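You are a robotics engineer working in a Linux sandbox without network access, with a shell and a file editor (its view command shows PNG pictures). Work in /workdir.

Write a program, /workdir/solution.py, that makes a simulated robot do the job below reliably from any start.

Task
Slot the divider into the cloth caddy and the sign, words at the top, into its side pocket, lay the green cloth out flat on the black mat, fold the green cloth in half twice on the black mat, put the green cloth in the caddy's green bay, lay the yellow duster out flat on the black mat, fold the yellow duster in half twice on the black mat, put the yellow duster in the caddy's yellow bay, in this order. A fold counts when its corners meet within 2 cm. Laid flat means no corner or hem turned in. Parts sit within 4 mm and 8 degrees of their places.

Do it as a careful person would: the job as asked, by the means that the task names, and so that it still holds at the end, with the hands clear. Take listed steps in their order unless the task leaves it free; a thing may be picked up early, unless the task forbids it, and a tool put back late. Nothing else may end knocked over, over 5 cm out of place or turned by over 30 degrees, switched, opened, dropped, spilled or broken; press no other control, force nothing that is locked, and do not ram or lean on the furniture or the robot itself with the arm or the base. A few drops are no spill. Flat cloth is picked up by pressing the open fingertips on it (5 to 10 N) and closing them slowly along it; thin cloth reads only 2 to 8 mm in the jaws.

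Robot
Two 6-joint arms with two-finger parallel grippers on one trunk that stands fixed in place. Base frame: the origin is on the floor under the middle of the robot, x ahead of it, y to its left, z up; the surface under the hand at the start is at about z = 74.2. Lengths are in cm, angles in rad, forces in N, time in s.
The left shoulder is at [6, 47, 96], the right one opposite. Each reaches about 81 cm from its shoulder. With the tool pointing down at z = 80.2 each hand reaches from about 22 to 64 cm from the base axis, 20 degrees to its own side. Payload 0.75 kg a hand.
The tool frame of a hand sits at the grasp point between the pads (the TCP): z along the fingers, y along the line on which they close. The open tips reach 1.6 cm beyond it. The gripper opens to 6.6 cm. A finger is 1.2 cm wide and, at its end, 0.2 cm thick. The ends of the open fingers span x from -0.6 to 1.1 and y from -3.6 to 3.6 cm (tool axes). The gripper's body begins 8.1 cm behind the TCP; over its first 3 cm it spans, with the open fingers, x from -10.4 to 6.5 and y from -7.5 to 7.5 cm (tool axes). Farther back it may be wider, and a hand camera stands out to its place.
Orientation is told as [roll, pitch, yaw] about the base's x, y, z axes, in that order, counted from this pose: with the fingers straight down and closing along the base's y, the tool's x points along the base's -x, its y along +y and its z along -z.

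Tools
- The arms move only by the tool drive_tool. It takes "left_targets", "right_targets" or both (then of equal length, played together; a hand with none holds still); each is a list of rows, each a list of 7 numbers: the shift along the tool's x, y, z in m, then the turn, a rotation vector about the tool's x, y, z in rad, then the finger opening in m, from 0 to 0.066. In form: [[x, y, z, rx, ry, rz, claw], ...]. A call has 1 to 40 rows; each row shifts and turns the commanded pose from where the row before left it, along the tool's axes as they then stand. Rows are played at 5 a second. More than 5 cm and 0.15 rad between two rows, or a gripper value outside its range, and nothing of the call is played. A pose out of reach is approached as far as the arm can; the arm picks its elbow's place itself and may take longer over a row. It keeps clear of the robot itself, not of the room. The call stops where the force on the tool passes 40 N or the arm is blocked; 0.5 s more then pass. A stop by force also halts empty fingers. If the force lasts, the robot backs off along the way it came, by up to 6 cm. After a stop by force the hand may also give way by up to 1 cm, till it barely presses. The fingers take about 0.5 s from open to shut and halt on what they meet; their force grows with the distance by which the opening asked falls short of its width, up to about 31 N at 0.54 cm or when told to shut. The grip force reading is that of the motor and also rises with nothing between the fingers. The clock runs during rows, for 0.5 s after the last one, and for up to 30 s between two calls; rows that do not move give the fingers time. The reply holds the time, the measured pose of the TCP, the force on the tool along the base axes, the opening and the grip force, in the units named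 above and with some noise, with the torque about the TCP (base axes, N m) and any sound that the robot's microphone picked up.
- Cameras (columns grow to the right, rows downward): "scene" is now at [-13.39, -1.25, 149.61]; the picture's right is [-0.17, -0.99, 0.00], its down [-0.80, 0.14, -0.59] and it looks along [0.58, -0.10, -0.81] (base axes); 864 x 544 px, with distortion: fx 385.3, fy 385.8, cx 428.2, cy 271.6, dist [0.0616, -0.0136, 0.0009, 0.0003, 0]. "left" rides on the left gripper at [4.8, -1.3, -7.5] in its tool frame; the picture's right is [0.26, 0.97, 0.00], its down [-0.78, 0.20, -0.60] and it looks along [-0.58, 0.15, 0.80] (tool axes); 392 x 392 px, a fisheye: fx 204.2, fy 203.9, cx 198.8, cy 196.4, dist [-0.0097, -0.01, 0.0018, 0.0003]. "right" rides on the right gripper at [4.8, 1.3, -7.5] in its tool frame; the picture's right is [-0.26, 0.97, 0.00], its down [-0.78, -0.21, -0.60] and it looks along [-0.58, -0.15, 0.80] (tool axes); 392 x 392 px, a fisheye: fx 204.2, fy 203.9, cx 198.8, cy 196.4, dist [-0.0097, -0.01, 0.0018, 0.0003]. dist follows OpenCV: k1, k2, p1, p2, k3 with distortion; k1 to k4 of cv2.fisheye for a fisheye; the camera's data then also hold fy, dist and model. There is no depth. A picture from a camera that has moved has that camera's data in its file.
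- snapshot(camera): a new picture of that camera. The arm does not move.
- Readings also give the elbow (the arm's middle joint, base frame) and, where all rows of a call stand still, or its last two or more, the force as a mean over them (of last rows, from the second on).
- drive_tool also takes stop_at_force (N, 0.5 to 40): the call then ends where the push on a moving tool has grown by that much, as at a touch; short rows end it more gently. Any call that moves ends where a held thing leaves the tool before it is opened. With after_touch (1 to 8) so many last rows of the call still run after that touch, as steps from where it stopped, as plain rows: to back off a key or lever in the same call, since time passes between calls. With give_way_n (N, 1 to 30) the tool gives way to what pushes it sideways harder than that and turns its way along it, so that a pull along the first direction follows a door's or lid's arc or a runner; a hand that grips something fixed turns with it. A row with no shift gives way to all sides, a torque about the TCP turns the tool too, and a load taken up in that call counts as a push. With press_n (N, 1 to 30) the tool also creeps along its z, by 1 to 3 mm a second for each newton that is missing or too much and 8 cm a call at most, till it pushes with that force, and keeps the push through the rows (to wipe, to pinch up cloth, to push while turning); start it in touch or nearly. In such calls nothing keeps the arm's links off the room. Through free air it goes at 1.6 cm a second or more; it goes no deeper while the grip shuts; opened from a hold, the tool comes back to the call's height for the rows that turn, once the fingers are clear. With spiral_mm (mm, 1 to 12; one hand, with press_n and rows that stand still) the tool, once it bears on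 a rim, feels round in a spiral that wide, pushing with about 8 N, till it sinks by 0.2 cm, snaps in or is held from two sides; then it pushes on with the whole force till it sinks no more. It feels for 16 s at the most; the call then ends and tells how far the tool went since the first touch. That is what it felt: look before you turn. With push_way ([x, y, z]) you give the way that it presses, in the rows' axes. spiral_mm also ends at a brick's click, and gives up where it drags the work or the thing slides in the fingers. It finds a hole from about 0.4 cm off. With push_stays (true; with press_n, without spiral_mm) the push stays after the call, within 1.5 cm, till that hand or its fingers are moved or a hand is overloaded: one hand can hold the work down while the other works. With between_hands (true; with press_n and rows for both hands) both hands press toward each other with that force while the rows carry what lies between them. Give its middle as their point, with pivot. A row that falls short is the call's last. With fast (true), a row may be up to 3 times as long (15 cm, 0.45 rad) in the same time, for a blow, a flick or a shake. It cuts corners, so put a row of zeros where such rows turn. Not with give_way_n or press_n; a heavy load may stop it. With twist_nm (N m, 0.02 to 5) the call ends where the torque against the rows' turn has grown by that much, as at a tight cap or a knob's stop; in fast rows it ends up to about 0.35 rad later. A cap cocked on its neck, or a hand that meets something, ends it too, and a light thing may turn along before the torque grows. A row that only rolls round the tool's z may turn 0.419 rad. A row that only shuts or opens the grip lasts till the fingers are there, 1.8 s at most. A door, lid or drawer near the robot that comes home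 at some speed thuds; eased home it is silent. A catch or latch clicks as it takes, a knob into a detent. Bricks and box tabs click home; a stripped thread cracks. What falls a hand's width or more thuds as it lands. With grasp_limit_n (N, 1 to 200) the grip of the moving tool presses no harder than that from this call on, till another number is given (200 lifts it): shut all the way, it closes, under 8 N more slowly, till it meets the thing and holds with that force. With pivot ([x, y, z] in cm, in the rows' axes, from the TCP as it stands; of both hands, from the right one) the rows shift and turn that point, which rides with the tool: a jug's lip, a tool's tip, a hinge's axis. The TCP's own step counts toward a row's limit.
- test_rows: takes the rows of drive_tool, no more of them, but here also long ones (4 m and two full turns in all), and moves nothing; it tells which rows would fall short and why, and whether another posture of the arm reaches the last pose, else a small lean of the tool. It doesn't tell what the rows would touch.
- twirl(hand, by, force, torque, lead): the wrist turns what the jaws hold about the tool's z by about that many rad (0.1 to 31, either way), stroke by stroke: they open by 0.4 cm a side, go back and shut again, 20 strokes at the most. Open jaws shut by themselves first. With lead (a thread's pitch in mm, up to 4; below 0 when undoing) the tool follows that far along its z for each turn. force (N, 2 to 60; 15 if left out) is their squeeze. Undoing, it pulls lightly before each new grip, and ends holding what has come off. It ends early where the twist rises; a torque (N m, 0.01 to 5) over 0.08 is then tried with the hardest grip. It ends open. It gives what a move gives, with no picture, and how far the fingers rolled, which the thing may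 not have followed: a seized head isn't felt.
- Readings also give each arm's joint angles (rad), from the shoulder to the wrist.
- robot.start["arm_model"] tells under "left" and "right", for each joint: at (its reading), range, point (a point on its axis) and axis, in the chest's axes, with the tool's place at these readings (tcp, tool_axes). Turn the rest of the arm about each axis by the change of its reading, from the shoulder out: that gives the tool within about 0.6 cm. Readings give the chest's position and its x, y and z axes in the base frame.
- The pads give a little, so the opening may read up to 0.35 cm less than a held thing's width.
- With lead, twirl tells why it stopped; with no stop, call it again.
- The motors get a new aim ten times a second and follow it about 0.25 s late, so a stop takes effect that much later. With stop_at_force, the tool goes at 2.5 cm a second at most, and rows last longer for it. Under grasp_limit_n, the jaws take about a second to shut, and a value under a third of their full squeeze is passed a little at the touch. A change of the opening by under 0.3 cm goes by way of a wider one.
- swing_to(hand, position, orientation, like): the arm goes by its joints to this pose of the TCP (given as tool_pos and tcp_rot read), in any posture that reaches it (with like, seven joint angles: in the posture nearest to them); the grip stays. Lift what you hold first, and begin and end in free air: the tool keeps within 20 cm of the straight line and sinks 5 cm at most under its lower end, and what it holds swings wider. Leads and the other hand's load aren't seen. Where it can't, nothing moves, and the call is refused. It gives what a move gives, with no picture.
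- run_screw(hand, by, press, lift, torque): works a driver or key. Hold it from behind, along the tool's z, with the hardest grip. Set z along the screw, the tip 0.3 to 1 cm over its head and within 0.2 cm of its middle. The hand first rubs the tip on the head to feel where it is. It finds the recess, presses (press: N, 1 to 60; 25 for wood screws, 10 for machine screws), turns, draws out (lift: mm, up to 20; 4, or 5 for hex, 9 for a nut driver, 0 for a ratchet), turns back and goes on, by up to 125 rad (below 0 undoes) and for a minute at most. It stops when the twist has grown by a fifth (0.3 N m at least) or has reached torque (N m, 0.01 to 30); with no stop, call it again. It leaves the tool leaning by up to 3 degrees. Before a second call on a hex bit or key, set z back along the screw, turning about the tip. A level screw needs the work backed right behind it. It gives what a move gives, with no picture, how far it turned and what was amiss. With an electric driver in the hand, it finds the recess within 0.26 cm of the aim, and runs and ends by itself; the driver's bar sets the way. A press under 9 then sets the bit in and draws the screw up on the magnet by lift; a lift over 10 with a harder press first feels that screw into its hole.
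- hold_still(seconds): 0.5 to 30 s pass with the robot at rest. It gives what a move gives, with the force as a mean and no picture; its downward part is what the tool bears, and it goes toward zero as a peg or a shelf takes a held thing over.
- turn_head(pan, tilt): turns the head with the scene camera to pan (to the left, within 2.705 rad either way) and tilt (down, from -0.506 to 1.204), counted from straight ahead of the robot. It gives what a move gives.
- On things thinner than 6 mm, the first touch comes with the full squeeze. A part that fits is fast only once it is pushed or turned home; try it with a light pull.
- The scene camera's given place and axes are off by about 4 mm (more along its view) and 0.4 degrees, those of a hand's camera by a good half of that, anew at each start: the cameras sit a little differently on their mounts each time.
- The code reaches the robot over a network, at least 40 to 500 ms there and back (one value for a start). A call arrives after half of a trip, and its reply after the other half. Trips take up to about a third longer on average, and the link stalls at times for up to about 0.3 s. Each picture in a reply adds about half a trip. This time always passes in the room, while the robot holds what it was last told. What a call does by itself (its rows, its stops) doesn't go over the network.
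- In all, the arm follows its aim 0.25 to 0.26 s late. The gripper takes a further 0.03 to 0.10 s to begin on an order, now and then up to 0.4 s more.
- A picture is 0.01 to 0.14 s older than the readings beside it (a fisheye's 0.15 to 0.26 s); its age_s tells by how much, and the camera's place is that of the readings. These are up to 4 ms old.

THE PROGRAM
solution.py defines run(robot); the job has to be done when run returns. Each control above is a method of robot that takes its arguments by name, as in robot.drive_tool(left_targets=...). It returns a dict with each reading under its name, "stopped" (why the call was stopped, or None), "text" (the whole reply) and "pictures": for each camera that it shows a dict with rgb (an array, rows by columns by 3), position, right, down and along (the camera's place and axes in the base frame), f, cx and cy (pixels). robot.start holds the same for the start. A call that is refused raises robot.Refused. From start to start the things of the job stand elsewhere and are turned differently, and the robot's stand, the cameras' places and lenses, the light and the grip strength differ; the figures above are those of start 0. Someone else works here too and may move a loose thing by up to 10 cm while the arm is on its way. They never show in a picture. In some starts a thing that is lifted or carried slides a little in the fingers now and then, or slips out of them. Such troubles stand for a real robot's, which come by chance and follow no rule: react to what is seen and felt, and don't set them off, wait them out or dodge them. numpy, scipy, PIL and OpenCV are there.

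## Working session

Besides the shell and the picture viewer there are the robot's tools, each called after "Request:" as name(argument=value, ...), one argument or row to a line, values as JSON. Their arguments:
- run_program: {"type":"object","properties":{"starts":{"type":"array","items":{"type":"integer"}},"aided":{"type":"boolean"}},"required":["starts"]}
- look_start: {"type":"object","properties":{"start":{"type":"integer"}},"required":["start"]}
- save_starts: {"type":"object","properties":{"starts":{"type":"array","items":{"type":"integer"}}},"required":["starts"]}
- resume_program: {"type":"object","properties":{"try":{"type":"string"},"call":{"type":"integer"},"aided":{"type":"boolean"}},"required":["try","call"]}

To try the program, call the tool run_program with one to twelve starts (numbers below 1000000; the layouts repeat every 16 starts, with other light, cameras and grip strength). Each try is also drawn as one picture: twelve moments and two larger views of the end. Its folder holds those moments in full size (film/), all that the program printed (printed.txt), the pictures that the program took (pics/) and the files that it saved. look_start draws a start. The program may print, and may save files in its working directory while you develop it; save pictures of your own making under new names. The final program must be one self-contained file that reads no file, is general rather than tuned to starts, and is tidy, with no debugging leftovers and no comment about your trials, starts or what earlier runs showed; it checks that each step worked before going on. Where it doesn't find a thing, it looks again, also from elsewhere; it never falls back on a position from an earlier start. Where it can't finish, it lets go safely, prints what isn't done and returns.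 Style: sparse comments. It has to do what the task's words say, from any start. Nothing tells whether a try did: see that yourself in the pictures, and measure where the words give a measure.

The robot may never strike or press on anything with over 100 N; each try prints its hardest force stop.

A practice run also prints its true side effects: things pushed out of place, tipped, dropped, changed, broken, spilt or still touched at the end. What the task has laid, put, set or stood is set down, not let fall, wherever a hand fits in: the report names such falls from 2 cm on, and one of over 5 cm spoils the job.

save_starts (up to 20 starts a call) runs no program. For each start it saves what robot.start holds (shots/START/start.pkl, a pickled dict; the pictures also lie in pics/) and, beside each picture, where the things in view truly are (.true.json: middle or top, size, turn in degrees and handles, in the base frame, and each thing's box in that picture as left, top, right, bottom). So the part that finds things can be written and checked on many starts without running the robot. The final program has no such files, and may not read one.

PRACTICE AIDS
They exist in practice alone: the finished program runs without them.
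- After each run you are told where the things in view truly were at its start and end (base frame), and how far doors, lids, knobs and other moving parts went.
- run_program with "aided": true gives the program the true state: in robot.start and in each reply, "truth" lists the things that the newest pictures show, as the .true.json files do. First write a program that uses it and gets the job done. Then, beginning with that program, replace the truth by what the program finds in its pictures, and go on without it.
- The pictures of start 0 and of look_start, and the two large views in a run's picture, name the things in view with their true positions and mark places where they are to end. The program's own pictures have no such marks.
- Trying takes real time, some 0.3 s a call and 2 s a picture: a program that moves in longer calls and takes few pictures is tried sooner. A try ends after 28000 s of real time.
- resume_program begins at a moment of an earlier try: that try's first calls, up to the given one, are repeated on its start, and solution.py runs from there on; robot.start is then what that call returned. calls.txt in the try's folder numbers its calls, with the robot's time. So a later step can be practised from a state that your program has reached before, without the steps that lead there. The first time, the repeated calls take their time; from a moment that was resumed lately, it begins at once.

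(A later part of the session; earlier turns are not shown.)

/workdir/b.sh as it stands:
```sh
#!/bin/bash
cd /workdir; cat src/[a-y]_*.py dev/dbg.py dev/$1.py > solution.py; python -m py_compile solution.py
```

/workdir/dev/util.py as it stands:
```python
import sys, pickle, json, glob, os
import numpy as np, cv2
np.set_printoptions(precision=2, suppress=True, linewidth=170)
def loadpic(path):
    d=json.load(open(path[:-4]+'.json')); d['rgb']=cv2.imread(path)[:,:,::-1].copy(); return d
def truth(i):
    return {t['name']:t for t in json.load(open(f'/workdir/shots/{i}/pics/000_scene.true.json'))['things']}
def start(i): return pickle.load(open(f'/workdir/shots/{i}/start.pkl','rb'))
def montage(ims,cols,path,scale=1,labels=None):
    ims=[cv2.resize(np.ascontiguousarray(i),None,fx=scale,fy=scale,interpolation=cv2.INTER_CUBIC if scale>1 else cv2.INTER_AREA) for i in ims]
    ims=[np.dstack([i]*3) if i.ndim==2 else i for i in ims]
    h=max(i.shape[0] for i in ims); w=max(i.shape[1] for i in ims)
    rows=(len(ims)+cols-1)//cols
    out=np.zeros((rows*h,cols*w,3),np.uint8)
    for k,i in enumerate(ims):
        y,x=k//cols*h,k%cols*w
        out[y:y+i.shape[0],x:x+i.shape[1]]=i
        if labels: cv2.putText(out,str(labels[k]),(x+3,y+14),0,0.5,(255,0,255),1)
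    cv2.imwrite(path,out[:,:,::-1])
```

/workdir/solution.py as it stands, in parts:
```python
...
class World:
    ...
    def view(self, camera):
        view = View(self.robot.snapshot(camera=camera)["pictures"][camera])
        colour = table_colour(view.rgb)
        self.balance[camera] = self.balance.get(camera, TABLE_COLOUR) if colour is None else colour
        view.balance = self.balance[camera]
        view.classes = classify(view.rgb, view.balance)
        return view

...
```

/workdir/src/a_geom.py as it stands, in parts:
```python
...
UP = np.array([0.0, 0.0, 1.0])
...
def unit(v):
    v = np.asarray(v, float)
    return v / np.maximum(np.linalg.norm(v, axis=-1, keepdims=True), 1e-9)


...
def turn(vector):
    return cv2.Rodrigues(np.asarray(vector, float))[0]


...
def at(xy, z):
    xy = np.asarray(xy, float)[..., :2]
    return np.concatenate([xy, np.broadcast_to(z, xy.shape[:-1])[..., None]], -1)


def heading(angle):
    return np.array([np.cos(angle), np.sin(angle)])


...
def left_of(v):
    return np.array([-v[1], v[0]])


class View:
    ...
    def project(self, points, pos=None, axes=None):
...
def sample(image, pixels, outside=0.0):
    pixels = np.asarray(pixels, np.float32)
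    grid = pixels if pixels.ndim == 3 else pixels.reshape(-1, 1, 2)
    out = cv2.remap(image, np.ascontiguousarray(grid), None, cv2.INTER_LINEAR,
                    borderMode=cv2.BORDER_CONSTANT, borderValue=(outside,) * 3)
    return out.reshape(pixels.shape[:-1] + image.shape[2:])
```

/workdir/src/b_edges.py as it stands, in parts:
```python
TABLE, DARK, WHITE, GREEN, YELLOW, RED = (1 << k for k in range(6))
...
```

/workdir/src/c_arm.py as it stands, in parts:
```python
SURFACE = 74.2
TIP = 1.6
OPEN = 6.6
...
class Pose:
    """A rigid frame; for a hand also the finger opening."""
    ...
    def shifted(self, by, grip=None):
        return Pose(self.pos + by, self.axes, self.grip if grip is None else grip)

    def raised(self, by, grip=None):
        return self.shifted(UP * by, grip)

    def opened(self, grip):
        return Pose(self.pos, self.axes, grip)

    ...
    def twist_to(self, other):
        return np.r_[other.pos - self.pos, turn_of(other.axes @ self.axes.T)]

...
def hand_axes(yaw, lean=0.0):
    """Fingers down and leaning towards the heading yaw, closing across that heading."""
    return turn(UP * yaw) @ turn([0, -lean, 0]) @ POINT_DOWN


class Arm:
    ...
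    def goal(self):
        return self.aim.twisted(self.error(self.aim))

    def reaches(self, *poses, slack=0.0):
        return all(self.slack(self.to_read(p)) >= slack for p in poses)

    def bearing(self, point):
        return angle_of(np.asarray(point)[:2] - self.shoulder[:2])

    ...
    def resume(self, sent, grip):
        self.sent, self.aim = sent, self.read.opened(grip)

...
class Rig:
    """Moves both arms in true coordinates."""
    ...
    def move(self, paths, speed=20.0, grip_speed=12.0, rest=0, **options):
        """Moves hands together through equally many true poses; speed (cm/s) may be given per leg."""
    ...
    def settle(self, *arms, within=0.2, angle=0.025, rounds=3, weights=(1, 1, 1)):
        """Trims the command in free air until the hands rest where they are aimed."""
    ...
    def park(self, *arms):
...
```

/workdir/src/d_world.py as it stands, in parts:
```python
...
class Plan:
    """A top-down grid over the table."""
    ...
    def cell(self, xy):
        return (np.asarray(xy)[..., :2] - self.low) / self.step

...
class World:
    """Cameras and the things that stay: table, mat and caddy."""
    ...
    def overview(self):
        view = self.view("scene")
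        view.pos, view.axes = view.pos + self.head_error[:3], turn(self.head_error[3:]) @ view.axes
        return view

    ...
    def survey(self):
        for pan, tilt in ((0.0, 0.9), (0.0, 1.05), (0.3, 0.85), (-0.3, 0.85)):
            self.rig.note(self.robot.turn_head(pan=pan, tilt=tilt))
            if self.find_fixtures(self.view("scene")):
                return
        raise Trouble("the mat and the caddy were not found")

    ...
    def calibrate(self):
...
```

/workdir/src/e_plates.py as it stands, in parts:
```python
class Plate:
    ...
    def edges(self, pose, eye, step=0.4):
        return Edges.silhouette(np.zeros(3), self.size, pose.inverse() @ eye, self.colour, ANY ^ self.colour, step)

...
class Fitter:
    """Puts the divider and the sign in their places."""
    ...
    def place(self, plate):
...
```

```bash
cd /workdir; cat > dev/dbg.py <<'E'


import pickle, time, os, json
np.set_printoptions(precision=2, suppress=True, linewidth=170, legacy='1.25')
def P(*a):
    with open('log.txt','a') as f: print(*a, file=f)
class _Counting:
    def __init__(self,robot): self._r=robot; self.n=0; self.truth={}; self.start=robot.start; self.Refused=robot.Refused; self.time=robot.start.get('time',0)
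    def __getattr__(self,name):
        f=getattr(self._r,name)
        def g(**k):
            self.n+=1
            r=f(**k)
            self.time=r.get('time',self.time)
            for t in r.get('truth') or []: self.truth[t['name']]=t
            return r
        return g
ROBOT=[None]
def guarded(fn):
    def run(robot):
        import traceback
        ROBOT[0]=_Counting(robot)
        try: fn(ROBOT[0])
        except Exception: P(traceback.format_exc()); print('CRASH')
    return run
class _Pk(pickle.Pickler):
    def persistent_id(self,o):
        if isinstance(o,type) and globals().get(o.__name__) is o: return 'C'+o.__name__
        if o is ROBOT[0]: return 'R'
class _Un(pickle.Unpickler):
    def persistent_load(self,p): return ROBOT[0] if p=='R' else globals()[p[1:]]
def checkpoint(w,tag=''):
    n=ROBOT[0].n
    w.rig.reply={k:v for k,v in w.rig.reply.items() if k!='pictures'}
    with open(f'ck{n}.pkl','wb') as f: _Pk(f).dump((w,n,ROBOT[0].truth))
    P('CHECKPOINT',n,tag,'t',ROBOT[0].time)
def restore():
    run,n=open('/workdir/dev/resume.txt').read().split()
    w,n,ROBOT[0].truth=_Un(open(f'/workdir/runs/{run}/ck{n}.pkl','rb')).load()
    ROBOT[0].n=n
    return w
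def T(name):
    t=ROBOT[0].truth.get({GREEN:'green cloth',YELLOW:'yellow duster'}.get(name,name))
    return t
def corners(name):
    t=T(name); return None if t is None else np.array(t['own_corners'])
_cu=World.close_up
def close_up(self,arm,*a,**k):
    v=_cu(self,arm,*a,**k); P('   close_up',ROBOT[0].n,arm.name,v.fitted,v.surprise[:3],np.degrees(v.surprise[3:])); return v
World.close_up=close_up
_k=[0]
def save(name,im):
    _k[0]+=1; cv2.imwrite(f'd{ROBOT[0].n:03d}_{_k[0]:02d}_{name}.png',np.ascontiguousarray(im[:,:,::-1]))
def dots(im,px,c=(255,0,255),r=1):
    for q in np.reshape(px,(-1,2)):
        if abs(q).max()<5000: cv2.circle(im,(int(round(q[0])),int(round(q[1]))),r,c,-1)
    return im
_play=Rig.play
def play(self,paths,*a,**k):
    r=_play(self,paths,*a,**k)
    x=[l for l in self.reply['text'].split('\n') if not l.startswith(('left_','right_','chest','head','time')) and 'joints allow' not in l and "row's line" not in l]
    if x: P('   !',ROBOT[0].n,self.reply['time'],x)
    return r
Rig.play=play
if 'Fitter' in globals():
    _ih=Fitter.in_hand
    def in_hand(self,arm,plate,held):
        h,v=_ih(self,arm,plate,held)
        if h is not None:
            P('   in_hand',h.pos,held.twist_to(h)*[1,1,1,57,57,57],arm.width)
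            pose=v.tool@h; save('held',dots(v.rgb.copy(),v.project(pose@plate.edges(pose,v.pos).points)))
        else: P('   LOST',arm.width)
        return h,v
    Fitter.in_hand=in_hand
E
cat > dev/p_look.py <<'E'
@guarded
def run(robot):
    rig=Rig(robot); w=World(rig); rig.park(); w.survey()
    w.calibrate()
    f=Fitter(w)
    f.place(f.divider); f.place(f.sign)
    checkpoint(w,'plates')
    arm=rig.left
    for c in (GREEN,YELLOW):
        m=np.array(T(c)['centre'])
        for yaw,lean in ((-0.6,0.0),(-1.7,0),(0.6,0)):
            p=Pose(at(m[:2]-4*heading(yaw),SURFACE+17),hand_axes(yaw,lean),OPEN)
            while not arm.reaches(p): p=p.shifted(unit(at(arm.shoulder-p.pos,0.0)))
            rig.move({arm:p},rest=1); v=w.close_up(arm)
            save('c',dots(v.rgb.copy(),v.project(corners(c))))
    rig.park()
E
./b.sh p_look
```

```text
(no output)
```

Request:
run_program(
  starts=[0,8,7],
  aided=true,
)

```text
start 0: the program ran to its end; ended at 126 s after 90 calls; force stops 0; side effects: none; picture: runs/009_start0/film.png
truly, at the start (base frame, cm): red divider middle [49.1, -4.4, 76.7], turned -99.0 degrees; white sign middle [39.9, -11.1, 77.7], turned -113.0 degrees; green cloth middle [36.3, 24.5, 76.8], its own corners [[39.5, 33.0, 74.5], [32.6, 26.1, 74.3], [31.8, 15.7, 74.4], [36.8, 34.6, 78.0]], 19% lying open; black mat top [47.7, -6.5, 74.2], turned -90.0 degrees; caddy's green bay top [38.4, -36.0, 74.4], turned -90.0 degrees; yellow duster middle [56.7, 24.0, 75.5], its own corners [[58.2, 31.0, 74.1], [60.7, 19.9, 74.1], [59.5, 19.0, 77.2], [52.8, 35.1, 74.2]], 31% lying open; caddy's yellow bay top [57.6, -36.0, 74.4], turned -90.0 degrees; cloth caddy middle [48.0, -37.0, 76.0], turned -90.0 degrees
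truly, at the end (base frame, cm): red divider middle [48.1, -35.9, 76.9], turned -90.0 degrees; white sign middle [48.1, -46.4, 77.9], turned -180.0 degrees; green cloth middle [36.3, 24.5, 76.8], its own corners [[39.5, 33.0, 74.5], [32.6, 26.1, 74.3], [31.8, 15.7, 74.4], [36.8, 34.6, 78.0]], 19% lying open; black mat top [47.7, -6.5, 74.2], turned -90.0 degrees; caddy's green bay top [38.4, -36.0, 74.4], turned -90.0 degrees; yellow duster middle [56.7, 24.0, 75.5], its own corners [[58.2, 31.0, 74.1], [60.7, 19.9, 74.1], [59.5, 19.0, 77.2], [52.8, 35.1, 74.2]], 31% lying open; caddy's yellow bay top [57.6, -36.0, 74.4], turned -90.0 degrees; cloth caddy middle [48.0, -37.0, 76.0], turned -90.0 degrees

start 8: the program ran to its end; ended at 200 s after 96 calls; force stops 0; side effects: none; picture: runs/009_start8/film.png
truly, at the start (base frame, cm): red divider middle [52.8, -5.1, 76.7], turned -94.0 degrees; white sign middle [48.5, 0.2, 77.7], turned -69.0 degrees; green cloth middle [34.3, 30.0, 76.9], its own corners [[40.6, 36.7, 74.5], [31.8, 32.2, 74.3], [26.2, 25.2, 74.9], [38.2, 39.3, 77.9]], 20% lying open; black mat top [47.7, -1.5, 74.2], turned -90.0 degrees; caddy's green bay top [38.4, -31.0, 74.4], turned -90.0 degrees; yellow duster middle [63.1, 30.5, 75.7], its own corners [[66.1, 37.8, 74.1], [66.4, 25.7, 74.1], [62.4, 30.7, 77.0], [60.3, 42.1, 74.3]], 31% lying open; caddy's yellow bay top [57.6, -31.0, 74.4], turned -90.0 degrees; cloth caddy middle [48.0, -32.0, 76.0], turned -90.0 degrees
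truly, at the end (base frame, cm): red divider middle [48.0, -31.2, 76.9], turned -90.0 degrees; white sign middle [48.0, -41.6, 77.9], turned -180.0 degrees; green cloth middle [34.3, 30.0, 76.9], its own corners [[40.6, 36.7, 74.5], [31.8, 32.2, 74.3], [26.2, 25.2, 74.9], [38.2, 39.3, 77.9]], 20% lying open; black mat top [47.7, -1.5, 74.2], turned -90.0 degrees; caddy's green bay top [38.3, -31.3, 74.4], turned -90.0 degrees; yellow duster middle [63.1, 30.5, 75.7], its own corners [[66.1, 37.8, 74.1], [66.4, 25.7, 74.1], [62.4, 30.7, 77.0], [60.3, 42.1, 74.3]], 31% lying open; caddy's yellow bay top [57.5, -31.3, 74.4], turned -90.0 degrees; cloth caddy middle [47.9, -32.3, 76.0], turned -90.0 degrees

start 7: the program ran to its end; ended at 144 s after 87 calls; force stops 0; side effects: none; picture: runs/009_start7/film.png
truly, at the start (base frame, cm): red divider middle [51.0, -12.0, 76.7], turned -112.0 degrees; white sign middle [42.6, -7.8, 77.7], turned -126.0 degrees; green cloth middle [38.3, 17.8, 77.0], its own corners [[44.5, 24.8, 74.5], [35.6, 20.0, 74.3], [31.2, 13.0, 74.5], [42.3, 27.3, 79.6]], 20% lying open; black mat top [47.7, -6.5, 74.2], turned -90.0 degrees; caddy's green bay top [38.4, -36.0, 74.4], turned -90.0 degrees; yellow duster middle [56.7, 24.0, 75.5], its own corners [[58.2, 31.0, 74.1], [60.7, 20.0, 74.1], [59.5, 19.0, 77.2], [52.7, 35.1, 74.2]], 31% lying open; caddy's yellow bay top [57.6, -36.0, 74.4], turned -90.0 degrees; cloth caddy middle [48.0, -37.0, 76.0], turned -90.0 degrees
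truly, at the end (base frame, cm): red divider middle [48.1, -35.9, 76.9], turned -90.0 degrees; white sign middle [48.0, -46.2, 77.9], turned 180.0 degrees; green cloth middle [38.3, 17.8, 77.0], its own corners [[44.5, 24.8, 74.5], [35.6, 20.0, 74.3], [31.2, 13.0, 74.5], [42.3, 27.3, 79.6]], 20% lying open; black mat top [47.7, -6.5, 74.2], turned -90.0 degrees; caddy's green bay top [38.4, -36.0, 74.4], turned -90.0 degrees; yellow duster middle [56.7, 24.0, 75.5], its own corners [[58.2, 31.0, 74.1], [60.7, 20.0, 74.1], [59.5, 19.0, 77.2], [52.7, 35.1, 74.2]], 31% lying open; caddy's yellow bay top [57.6, -36.0, 74.4], turned -90.0 degrees; cloth caddy middle [48.0, -37.0, 76.0], turned -90.0 degrees
```

```bash
cd /workdir; grep -h -A8 CHECK runs/009_*/log.txt; grep -v close_up runs/009_start8/log.txt | cut -c1-200; python - <<'E'
exec(open('dev/util.py').read())
fs=sorted(glob.glob('runs/009_start0/d*_c.png'))
montage([cv2.imread(f)[:,:,::-1] for f in fs],3,'v/a.png',1.5)
E
```

```text
CHECKPOINT 77 plates t 102.8
   close_up 79 left 95 [-0.07  0.09 -0.07] [0.06 0.18 0.01]
   close_up 81 left 245 [-0.07 -0.03 -0.11] [-0.31 -0.11 -0.01]
   close_up 83 left 0 [ 0.    0.01 -0.  ] [0.02 0.01 0.05]
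   close_up 85 left 40 [ 0.03 -0.03  0.04] [-0.05 -0.    0.07]
   close_up 87 left 213 [ 0.03 -0.1   0.04] [-0.04 -0.11 -0.07]
   close_up 89 left 47 [0.01 0.01 0.  ] [0.02 0.   0.07]
--
CHECKPOINT 74 plates t 117.3
   close_up 76 left 113 [-0.05  0.05  0.02] [ 0.03  0.09 -0.07]
   close_up 78 left 266 [ 0.06  0.02 -0.03] [-0.1  0.1 -0.1]
   close_up 80 left 0 [ 0.04  0.01 -0.  ] [ 0.02 -0.06 -0.06]
   close_up 82 left 0 [-0.01 -0.03  0.01] [-0.05  0.02 -0.04]
   close_up 84 left 205 [-0.   -0.01 -0.  ] [ 0.06 -0.15 -0.08]
   close_up 86 left 52 [ 0.02 -0.07  0.03] [ 0.03 -0.01  0.01]
--
CHECKPOINT 83 plates t 173.3
   close_up 85 left 89 [ 0.    0.03 -0.05] [0.02 0.08 0.01]
   close_up 87 left 194 [ 0.08  0.   -0.01] [-0.04 -0.07 -0.12]
   close_up 89 left 0 [-0.08  0.02 -0.01] [0.04 0.17 0.06]
   close_up 91 left 0 [-0.    0.08 -0.06] [0.21 0.08 0.12]
   close_up 93 left 147 [-0.07  0.09 -0.08] [0.05 0.06 0.21]
   close_up 95 left 0 [-0.09  0.02 -0.05] [0.09 0.24 0.14]
divider (array([52.36, -4.67, 76.7 ]), 86.10350078931958, array([0., 0., 1.]))
   in_hand [-2.97  0.04  2.02] [-0.19  0.04  0.02 -0.19 -0.81  0.2 ] 1.11
   in_hand [-2.89  0.06  2.26] [ 0.08  0.01  0.24 -0.01  0.61 -0.12] 1.11
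   miss [-0.05  0.06 -0.05 -0.06  0.11 -0.13]
   down [-0.07  0.02 -2.96 -0.11  0.45  0.  ] 3.5999999999999996 None [0.  0.2 3. ]
   ! 48 89.7 ['the right tool went since the first touch: [0.11, -0.04, -0.03]']
   spiral [-0.2   0.09  0.39 -0.82  2.49 -0.61] ['chest axes: [[1.0, 0.0, 0.0], [0.0, 1.0, -0.0002], [0.0, 0.0002, 1.0]]', 'head pan, tilt: [0.0, 0.901]']
   press [-0.16  0.12  0.41 -1.56  4.66 -1.03] [7.87 5.83 9.66]
divider (array([ 47.23, -30.76,  77.  ]), 89.83815534716126, array([-0.  , -0.02,  1.  ]))
sign (array([48.07,  0.49, 77.7 ]), 112.17590162368202, array([0., 0., 1.]))
   in_hand [ 0.64 -0.02  2.54] [-0.08 -0.02 -0.01  0.13  1.36 -0.03] 1.07
   in_hand [ 0.78 -0.01  2.53] [ 0.13  0.01 -0.01 -0.03  0.56  0.05] 1.07
   miss [-0.04  0.08 -0.04  0.35  0.34 -0.36]
   down [-0.17  0.05 -2.05  0.23  0.18  0.28] 2.5999999999999996 stopped in row 4 (right hand): the force on the tool changed by as much as was asked; the commanded pose now lies on the row's line, as
   ! 78 163.1 ['the right tool went since the first touch: [0.02, -0.13, -0.04]']
   spiral [-0.52  0.18  0.15 -0.17  2.37 -0.13] ['chest axes: [[1.0, 0.0, 0.0001], [0.0, 1.0, -0.0001], [-0.0001, 0.0001, 1.0]]', 'head pan, tilt: [0.0, 0.901]']
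   press [-0.51  0.21  0.19 -0.53  4.44 -0.68] [-1.06  2.17  9.27]
sign (array([ 47.5 , -41.32,  77.82]), 0.28361518922577683, array([-0.01, -0.01,  1.  ]))
CHECKPOINT 83 plates t 173.3
```

View /workdir/v/a.png

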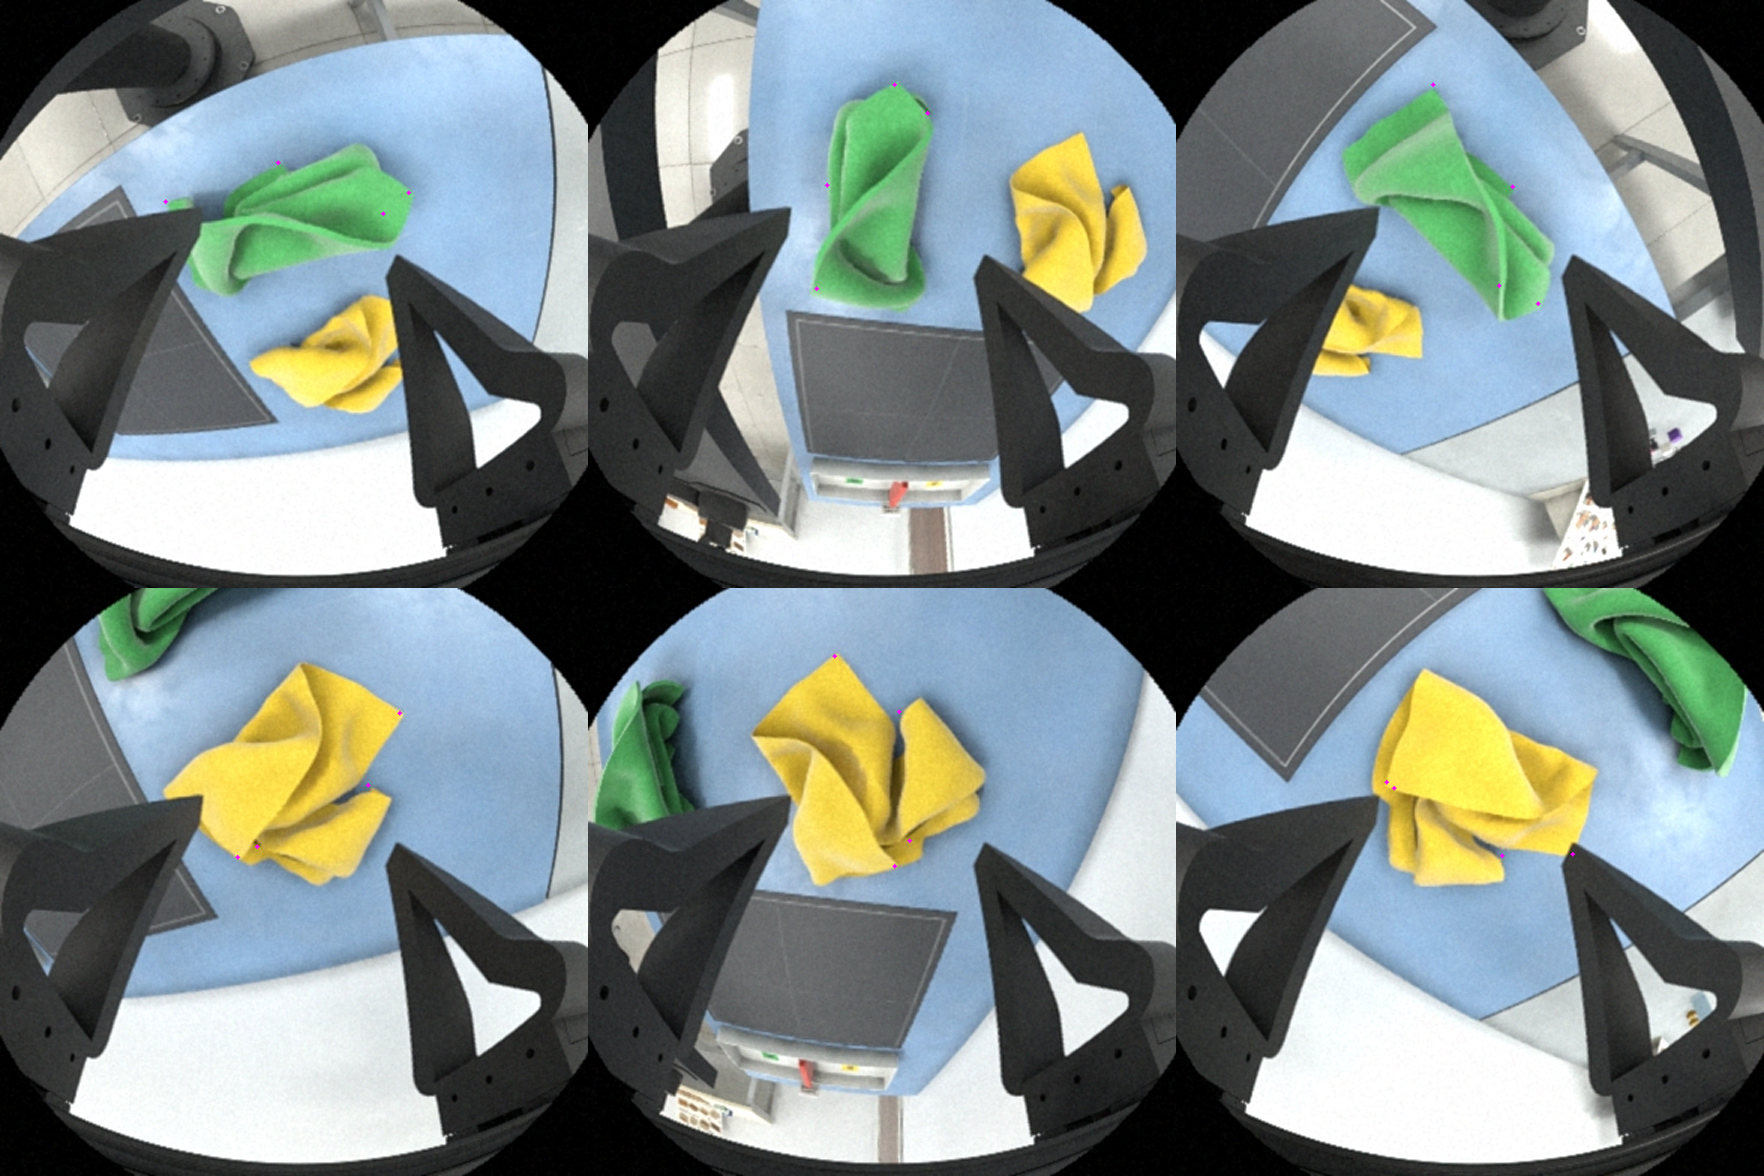

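```bash
cd /workdir; echo "009_start0 77" > dev/resume.txt; cat > dev/p_x.py <<'E'
def state(w,c,tag=''):
    v=w.overview(); t=T(c)
    P('  S',ROBOT[0].n,tag,'t',ROBOT[0].time,'corners',t['own_corners'],'centre',t['centre'],'open',t['lies_open'],'top',t['top_z'],'wall',round(time.time()-T0[0],1))
    save(tag,dots(v.rgb.copy(),v.project(corners(c))))
    return v
T0=[time.time()]
def pinch(rig,arm,xy,yaw,lean=0,opening=3.5,force=6,rows=10):
    p=Pose(at(xy,SURFACE),hand_axes(yaw,lean),opening); p=p.shifted(-TIP*p.axes[:,2])
    rig.move({arm:[p.raised(10),p.raised(1.5)]}); rig.settle(arm)
    rig.move({arm:p.raised(-0.8)},2.5,stop_at_force=4)
    P('touch',arm.pose.tip,arm.force)
    rig.play({arm:[arm.aim]*3+[arm.aim.opened(g) for g in np.linspace(opening,0,rows)]+[arm.aim.opened(0)]*2},press_way=-UP,press_n=force)
    P('pinched',arm.pose.tip,arm.force,arm.width,rig.reply[arm.name+'_finger_force'])
@guarded
def run(robot):
    w=restore(); rig=w.rig; arm=rig.left
    state(w,GREEN,'start')
    c=corners(GREEN)[2]
    pinch(rig,arm,c[:2]+[1.3,1.0],-0.9)
    w.close_up(arm)
    rig.move({arm:arm.goal.raised(5)},8); P(arm.width); state(w,GREEN,'up5'); save('h',w.close_up(arm).rgb)
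    rig.move({arm:Pose([36,10,SURFACE+22],arm.goal.axes)},15); P(arm.width); state(w,GREEN,'up20'); save('h',w.close_up(arm).rgb)
    rig.move({arm:Pose([40,5,SURFACE+46],hand_axes(-0.9,1.0))},15,rest=3); P(arm.width); state(w,GREEN,'up46'); save('h',w.close_up(arm).rgb)
    checkpoint(w,'hang')
    r=rig.right
    rig.move({r:Pose([36,-20,SURFACE+14],hand_axes(1.2,1.0))},20,rest=2); save('h',w.close_up(r).rgb); state(w,GREEN,'look')
    checkpoint(w,'hang2')
E
./b.sh p_x
```

```text
(no output)
```

Request:
resume_program(
  try="009_start0",
  call=77,
  aided=true,
)

```text
start 0: the program ran to its end; ended at 132 s after 20 calls; force stops 0; side effects: none; picture: runs/010_start0/film.png
truly, at the start (base frame, cm): red divider middle [49.1, -4.4, 76.7], turned -99.0 degrees; white sign middle [39.9, -11.1, 77.7], turned -113.0 degrees; green cloth middle [36.3, 24.5, 76.8], its own corners [[39.5, 33.0, 74.5], [32.6, 26.1, 74.3], [31.8, 15.7, 74.4], [36.8, 34.6, 78.0]], 19% lying open; black mat top [47.7, -6.5, 74.2], turned -90.0 degrees; caddy's green bay top [38.4, -36.0, 74.4], turned -90.0 degrees; yellow duster middle [56.7, 24.0, 75.5], its own corners [[58.2, 31.0, 74.1], [60.7, 19.9, 74.1], [59.5, 19.0, 77.2], [52.8, 35.1, 74.2]], 31% lying open; caddy's yellow bay top [57.6, -36.0, 74.4], turned -90.0 degrees; cloth caddy middle [48.0, -37.0, 76.0], turned -90.0 degrees
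truly, at the end (base frame, cm): red divider middle [48.1, -35.9, 76.9], turned -90.0 degrees; white sign middle [48.1, -46.4, 77.9], turned -180.0 degrees; green cloth middle [36.2, 24.5, 76.6], its own corners [[39.5, 33.0, 74.4], [32.6, 26.1, 74.3], [31.6, 13.7, 74.9], [37.0, 34.6, 77.7]], 21% lying open; black mat top [47.7, -6.5, 74.2], turned -90.0 degrees; caddy's green bay top [38.4, -36.0, 74.4], turned -90.0 degrees; yellow duster middle [56.7, 24.0, 75.5], its own corners [[58.2, 31.0, 74.1], [60.7, 19.9, 74.1], [59.5, 19.0, 77.2], [52.8, 35.1, 74.2]], 31% lying open; caddy's yellow bay top [57.6, -36.0, 74.4], turned -90.0 degrees; cloth caddy middle [48.0, -37.0, 76.0], turned -90.0 degrees
```

```bash
cd /workdir; cat runs/010_start0/log.txt; cat > dev/m.py <<'E'
exec(open('/workdir/dev/util.py').read())
# usage: m.py run pattern [cols] [scale] [first] [last]
run,pat=sys.argv[1],sys.argv[2]
cols=int(sys.argv[3]) if len(sys.argv)>3 else 4; scale=float(sys.argv[4]) if len(sys.argv)>4 else 1
fs=sorted(sum([glob.glob(f'/workdir/runs/{r}/{p}') for r in run.split(',') for p in pat.split(',')],[]))
if len(sys.argv)>5: fs=fs[int(sys.argv[5]):int(sys.argv[6]) if len(sys.argv)>6 else None]
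ims=[]
for f in fs:
    im=cv2.imread(f)[:,:,::-1]
    if im.shape[1]==864: im=im[20:412,200:592]
    ims.append(im)
montage(ims,cols,'/workdir/v/a.png',scale,[(f.split('/')[3][9:]+' ' if ',' in run or '*' in run else '')+os.path.basename(f)[:-4] for f in fs]); print(len(fs))
E
python dev/m.py 010_start0 'd*.png' 3 1
```

```text
  S 78 start t 102.9 corners [[39.5, 33.0, 74.5], [32.6, 26.1, 74.3], [31.8, 15.7, 74.4], [36.8, 34.6, 78.0]] centre [36.3, 24.5, 76.8] open 0.19 top 82.6 wall 93.0
touch [33.07 16.67 75.24] [ 2.6 -1.7 -2.7]
pinched [33.19 16.11 74.24] [-1.61  2.42  7.78] 0.0 24.1
   close_up 85 left 0 [0. 0. 0.] [0. 0. 0.]
0.0
  S 87 up5 t 121.8 corners [[39.5, 33.0, 74.4], [32.6, 26.1, 74.3], [31.6, 13.7, 74.9], [37.0, 34.6, 77.7]] centre [36.2, 24.5, 76.6] open 0.21 top 80.5 wall 134.1
   close_up 88 left 0 [-0.06  0.    0.  ] [ 0.    0.03 -0.04]
0.0
  S 90 up20 t 123.8 corners [[39.5, 33.0, 74.4], [32.6, 26.1, 74.3], [31.6, 13.7, 74.9], [37.0, 34.6, 77.7]] centre [36.2, 24.5, 76.6] open 0.21 top 80.5 wall 136.8
   close_up 91 left 78 [ 0.02  0.01 -0.  ] [ 0.   -0.04 -0.05]
0.0
  S 93 up46 t 127.0 corners [[39.5, 33.0, 74.4], [32.6, 26.1, 74.3], [31.6, 13.7, 74.9], [37.0, 34.6, 77.7]] centre [36.2, 24.5, 76.6] open 0.21 top 80.5 wall 140.5
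   close_up 94 left 218 [0.09 0.07 0.09] [-0.09  0.14  0.05]
CHECKPOINT 94 hang t 127.0
   close_up 96 right 142 [ 0.01  0.04 -0.13] [-0.29  0.06  0.02]
  S 97 look t 131.7 corners [[39.5, 33.0, 74.4], [32.6, 26.1, 74.3], [31.6, 13.7, 74.9], [37.0, 34.6, 77.7]] centre [36.2, 24.5, 76.6] open 0.21 top 80.5 wall 146.0
CHECKPOINT 97 hang2 t 131.7
9
```

View /workdir/v/a.png

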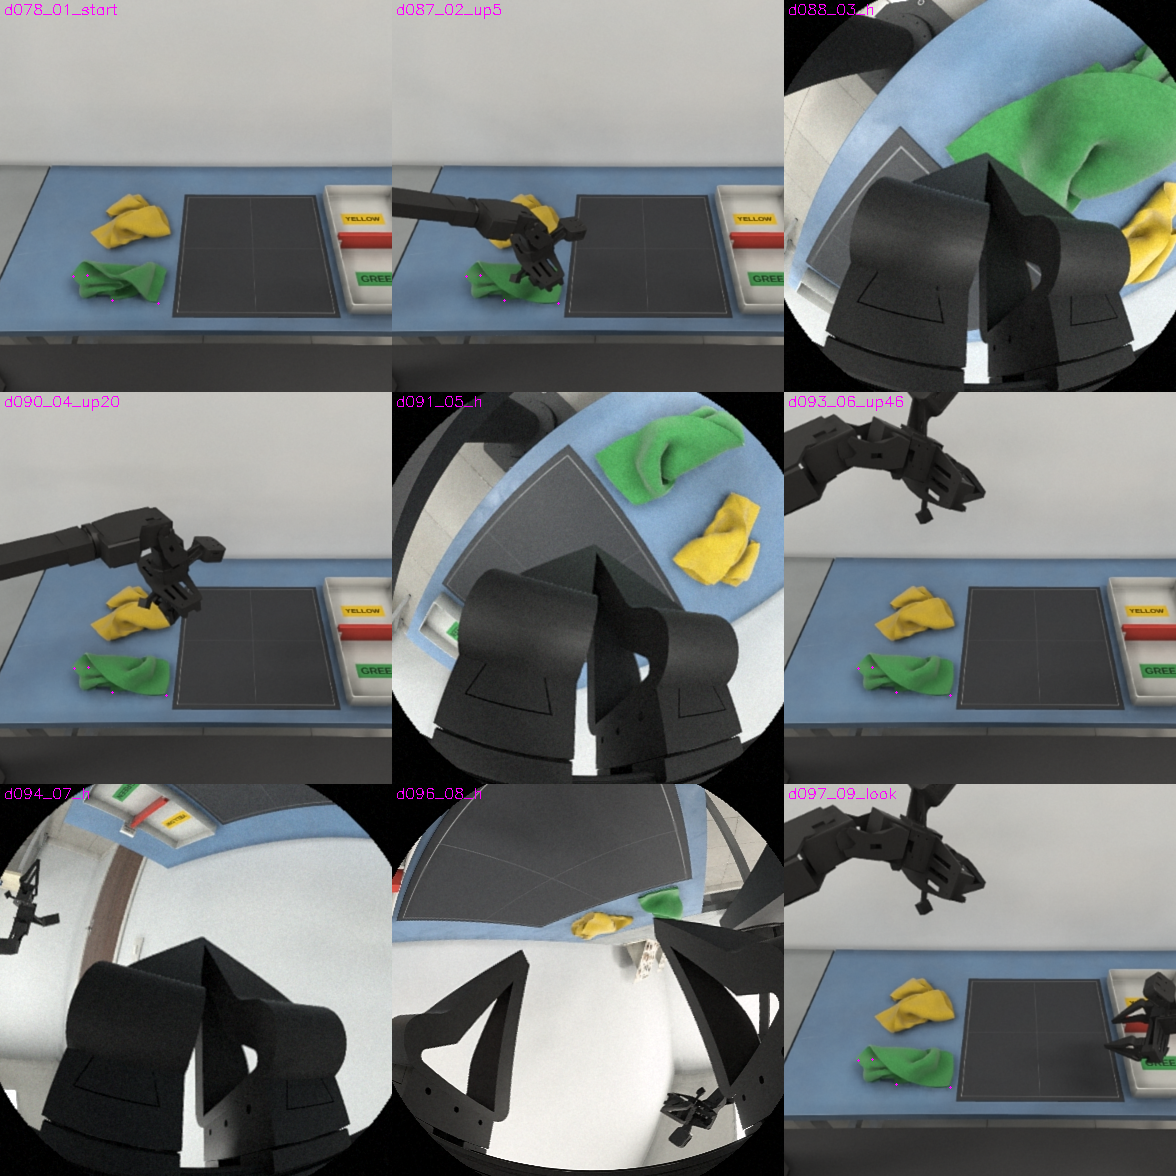

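```bash
cd /workdir; cat runs/010_start0/calls.txt | tail -21; cat > dev/x.py <<'E'
T0=[time.time()]
def state(w,c,tag='',pic=True):
    v=w.overview(); t=T(c)
    P('  S',ROBOT[0].n,tag,'t',ROBOT[0].time,'corners',t['own_corners'],'centre',t['centre'],'open',t['lies_open'],'top',t['top_z'],'wall',round(time.time()-T0[0],1))
    if pic: save(tag,dots(v.rgb.copy(),v.project(corners(c))))
    return v
def hand(w,arm,tag='h'):
    v=w.view(arm.name); save(tag,v.rgb); return v
def pinch(w,arm,xy,yaw,lean=0,opening=6.6,force=6,rows=10,stages=1):
    rig=w.rig
    p=Pose(at(xy,SURFACE),hand_axes(yaw,lean),opening); p=p.shifted(-TIP*p.axes[:,2])
    rig.move({arm:[p.raised(10),p.raised(1.5)]}); rig.settle(arm)
    rig.move({arm:p.raised(-0.2)},2.5)
    P('touch',arm.pose.tip,arm.force)
    rig.play({arm:[arm.aim]*4},press_way=-UP,press_n=force)
    P('pressed',arm.pose.tip,arm.force,ROBOT[0].time)
    if stages>1: hand(w,arm)
    for part in np.array_split(np.r_[np.linspace(opening,0,rows)[1:],0],stages):
        rig.play({arm:[arm.aim.opened(g) for g in part]},press_way=-UP,press_n=force)
        P('pinched',arm.pose.tip,arm.force,arm.width,rig.reply[arm.name+'_finger_force'],ROBOT[0].time)
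        if stages>1: hand(w,arm)
E
cat > b.sh <<'E'
#!/bin/bash
cd /workdir; cat src/[a-y]_*.py dev/dbg.py dev/x.py dev/$1.py > solution.py; python -m py_compile solution.py
E
cat > dev/p_x.py <<'E'
@guarded
def run(robot):
    w=restore(); rig=w.rig; arm=rig.left
    state(w,YELLOW,'start',False)
    c=corners(YELLOW)[3]
    pinch(w,arm,c[:2]+[-0.3,-4],-1.6,stages=4,rows=12)
    rig.move({arm:arm.goal.raised(5)},8); P(arm.width); hand(w,arm)
    rig.move({arm:Pose([46,15,SURFACE+22],arm.goal.axes)},15); P(arm.width); state(w,YELLOW,'up20')
    rig.move({arm:Pose([40,5,SURFACE+42],hand_axes(-0.9,0.8))},15,rest=3); P(arm.width); state(w,YELLOW,'up46')
    checkpoint(w,'hang')
    r=rig.right
    rig.move({r:Pose([36,-20,SURFACE+24],hand_axes(1.2,1.5))},20,rest=2); hand(w,r)
    checkpoint(w,'hang2')
E
./b.sh p_x
```

```text
77 102.9 s snapshot
78 103.0 s snapshot
79 106.0 s drive_tool
80 107.0 s drive_tool
81 108.0 s drive_tool
82 108.9 s drive_tool
83 110.4 s drive_tool
84 120.3 s drive_tool
85 120.4 s snapshot
86 121.8 s drive_tool
87 121.8 s snapshot
88 122.0 s snapshot
89 123.8 s drive_tool
90 123.9 s snapshot
91 124.0 s snapshot
92 127.0 s drive_tool
93 127.1 s snapshot
94 127.2 s snapshot
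95 131.7 s drive_tool
96 131.7 s snapshot
97 131.8 s snapshot
```

Request:
resume_program(
  try="009_start0",
  call=77,
  aided=true,
)

```text
start 0: the program ran to its end; ended at 133 s after 24 calls; force stops 0; side effects: wipes yellow is still touched; picture: runs/011_start0/film.png
truly, at the start (base frame, cm): red divider middle [49.1, -4.4, 76.7], turned -99.0 degrees; white sign middle [39.9, -11.1, 77.7], turned -113.0 degrees; green cloth middle [36.3, 24.5, 76.8], its own corners [[39.5, 33.0, 74.5], [32.6, 26.1, 74.3], [31.8, 15.7, 74.4], [36.8, 34.6, 78.0]], 19% lying open; black mat top [47.7, -6.5, 74.2], turned -90.0 degrees; caddy's green bay top [38.4, -36.0, 74.4], turned -90.0 degrees; yellow duster middle [56.7, 24.0, 75.5], its own corners [[58.2, 31.0, 74.1], [60.7, 19.9, 74.1], [59.5, 19.0, 77.2], [52.8, 35.1, 74.2]], 31% lying open; caddy's yellow bay top [57.6, -36.0, 74.4], turned -90.0 degrees; cloth caddy middle [48.0, -37.0, 76.0], turned -90.0 degrees
truly, at the end (base frame, cm): red divider middle [48.1, -35.9, 76.9], turned -90.0 degrees; green cloth middle [36.3, 24.5, 76.8], its own corners [[39.5, 33.0, 74.5], [32.6, 26.1, 74.3], [31.8, 15.7, 74.4], [36.8, 34.6, 78.0]], 19% lying open; black mat top [47.7, -6.5, 74.2], turned -90.0 degrees; caddy's green bay top [38.4, -36.0, 74.4], turned -90.0 degrees; yellow duster middle [42.0, 3.7, 101.3], its own corners [[43.1, 2.2, 92.8], [46.3, 5.4, 85.3], [37.1, 4.3, 95.7], [38.8, 3.3, 111.6]], 15% lying open; caddy's yellow bay top [57.6, -36.0, 74.4], turned -90.0 degrees; cloth caddy middle [48.0, -37.0, 76.0], turned -90.0 degrees
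```

```bash
cd /workdir; cat runs/011_start0/log.txt; python dev/m.py 011_start0 'd*.png' 3 1.2
```

```text
  S 78 start t 102.9 corners [[58.2, 31.0, 74.1], [60.7, 19.9, 74.1], [59.5, 19.0, 77.2], [52.8, 35.1, 74.2]] centre [56.7, 24.0, 75.5] open 0.31 top 78.7 wall 1.4
touch [52.75 30.98 74.52] [-3.3  1.3  1.8]
pressed [52.9 30.9 74.1] [-4.6   1.57  6.77] 112.5
pinched [53.12 30.79 74.13] [-4.75  1.84  4.77] 4.79 0.1 114.3
pinched [53.66 30.63 74.1 ] [-6.73  2.34  8.23] 3.02 0.9 116.2
pinched [54.13 30.48 74.08] [-5.65  2.29  6.93] 1.23 0.3 118.3
pinched [54.62 30.31 74.05] [-6.18  2.45  8.09] 0.17 31.0 120.4
0.17
0.17
  S 97 up20 t 124.1 corners [[44.1, 20.5, 74.1], [58.6, 18.7, 74.1], [40.2, 8.6, 74.8], [45.8, 18.3, 91.6]] centre [49.9, 16.6, 81.5] open 0.23 top 95.3 wall 45.8
0.17
  S 99 up46 t 127.8 corners [[43.9, 3.8, 92.7], [45.7, 7.5, 85.3], [37.4, 4.7, 95.6], [38.9, 3.4, 111.5]] centre [42.0, 4.5, 101.2] open 0.16 top 116.5 wall 57.5
CHECKPOINT 99 hang t 127.8
CHECKPOINT 101 hang2 t 133.1
9
```

View /workdir/v/a.png

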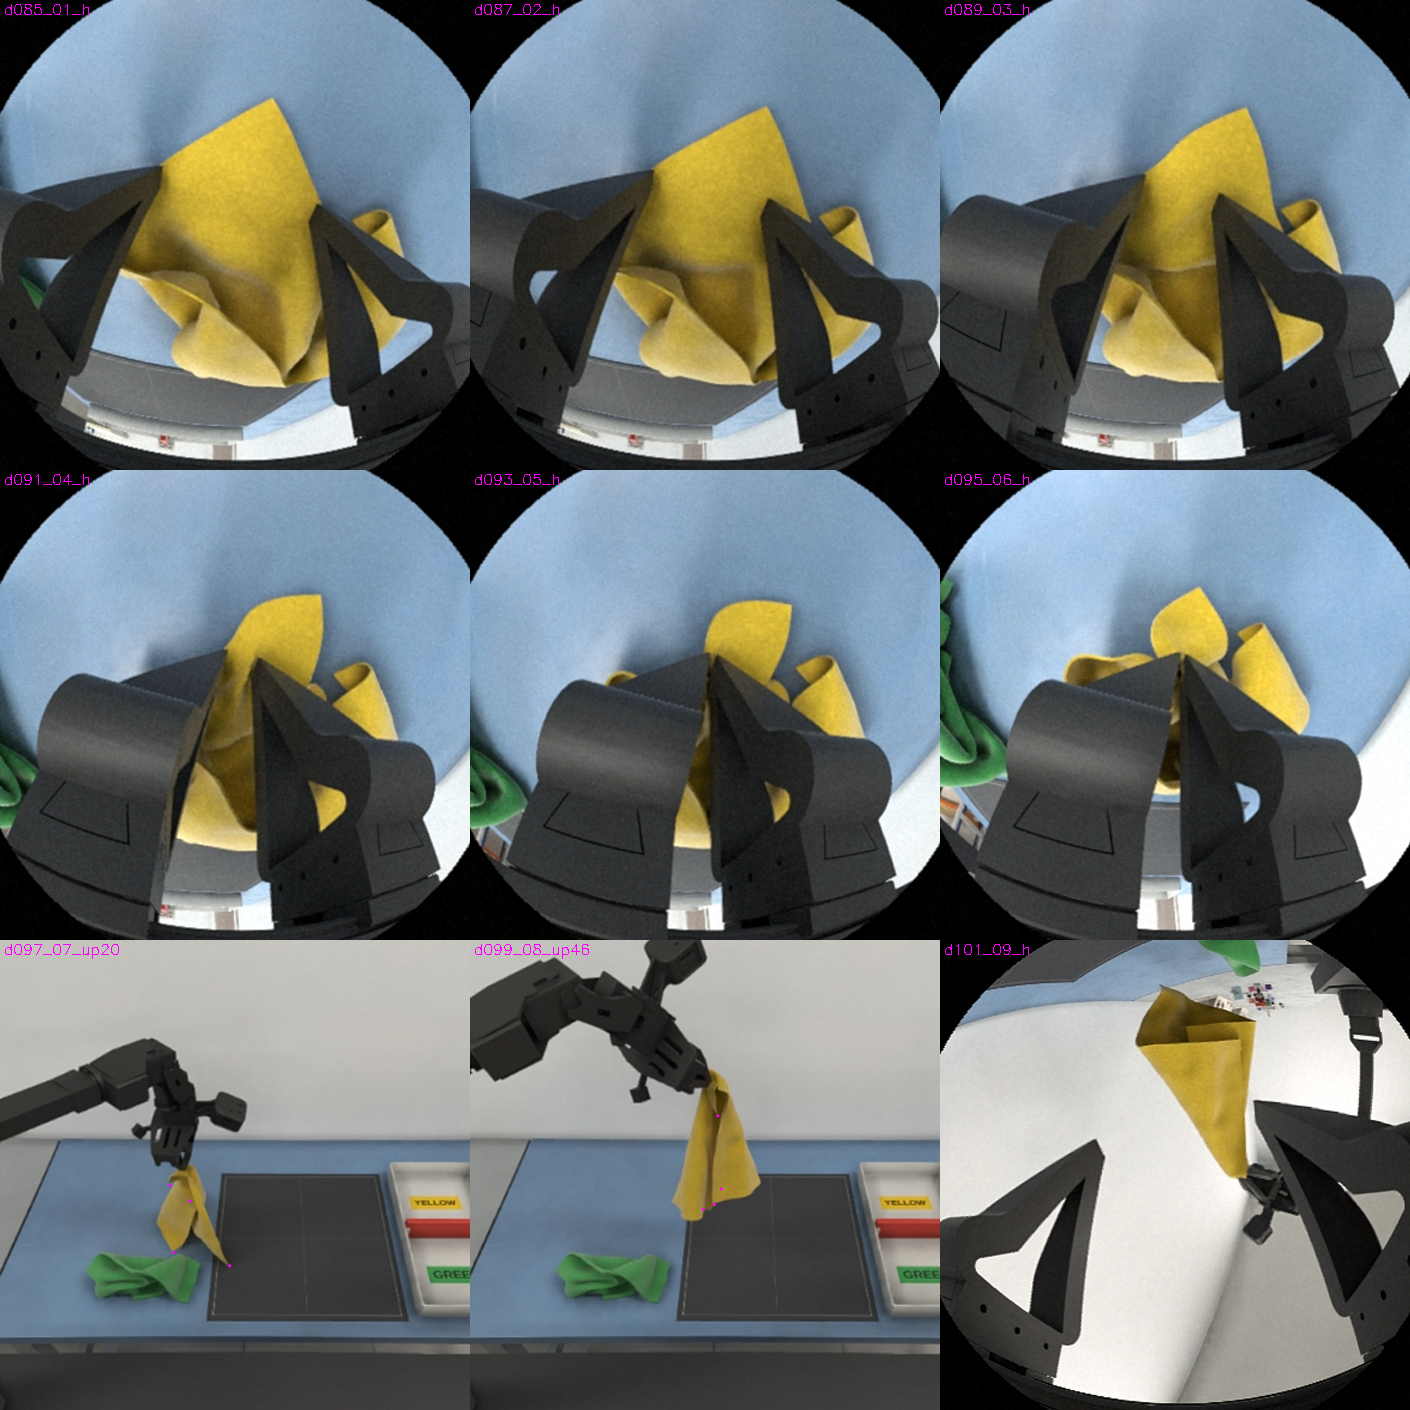

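```bash
cd /workdir; python -c "import mujoco" 2>&1 | tail -1; pip list 2>/dev/null | head -30; which gcc g++ cc; echo "011_start0 99" > dev/resume.txt; cat >> dev/x.py <<'E'
def tip_pose(tip,yaw,lean,grip=None):
    a=hand_axes(yaw,lean); return Pose(np.array(tip,float)-TIP*a[:,2],a,grip)
def reach_pose(arm,tip,yaw=None,lean=0.0,grip=None,slack=0.5):
    yaw=arm.bearing(tip) if yaw is None else yaw
    b=arm.bearing(tip)
    for extra in np.arange(0,1.5,0.05):
        a=turn(at(left_of(heading(b)),0.0)*-extra)@hand_axes(yaw,lean)
        p=Pose(np.array(tip,float)-TIP*a[:,2],a,grip)
        if arm.reaches(p,slack=slack): return p
    P('UNREACHABLE',arm.name,tip); return p
def top(w,c,tag='top',v=None,z=SURFACE+0.2):
    v=v or state(w,c,tag,False)
    pl=Plan((22,-30),(72,30),0.125)
    im=sample(v.rgb,v.project(at(pl.xy,z)))[::-1,::-1].copy()
    k=pl.cell(corners(c)); dots(im,np.c_[im.shape[1]-1-k[:,1],im.shape[0]-1-k[:,0]],r=2)
    save(tag,im); return v
E
cat > dev/p_x.py <<'E'
@guarded
def run(robot):
    w=restore(); rig=w.rig; arm=rig.left; r=rig.right; S=SURFACE
    rig.move({arm:reach_pose(arm,[38,-10,S+34],-1.3,0.8)},15,rest=2); state(w,YELLOW,'a')
    rig.move({arm:[reach_pose(arm,[38,-10,S+29],-1.3,0.8),reach_pose(arm,[38,0,S+17],-1.4,0.6)]},15); state(w,YELLOW,'b')
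    rig.move({arm:[reach_pose(arm,[38,14,S+5],-1.5,0.5)]},15); state(w,YELLOW,'c')
    rig.move({r:reach_pose(r,[38,-12,S+16],1.4,0.0,OPEN)},20,rest=1); hand(w,r); rig.park(r)
    checkpoint(w,'laid')
    rig.move({arm:[reach_pose(arm,[38,4,S+25],-1.3,0.6),reach_pose(arm,[38,5,S+36],-1.3,0.6)]},20); state(w,YELLOW,'a')
    rig.move({arm:[reach_pose(arm,[38,8,S+29],-1.3,0.3),reach_pose(arm,[38,-2,S+17],-1.3,0.3),reach_pose(arm,[38,-14,S+5],-1.3,0.3)]},15); state(w,YELLOW,'c')
E
./b.sh p_x
```

```text
which: no gcc in (/usr/local/sbin:/usr/local/bin:/usr/sbin:/usr/bin:/sbin:/bin)
which: no g++ in (/usr/local/sbin:/usr/local/bin:/usr/sbin:/usr/bin:/sbin:/bin)
which: no cc in (/usr/local/sbin:/usr/local/bin:/usr/sbin:/usr/bin:/sbin:/bin)
```

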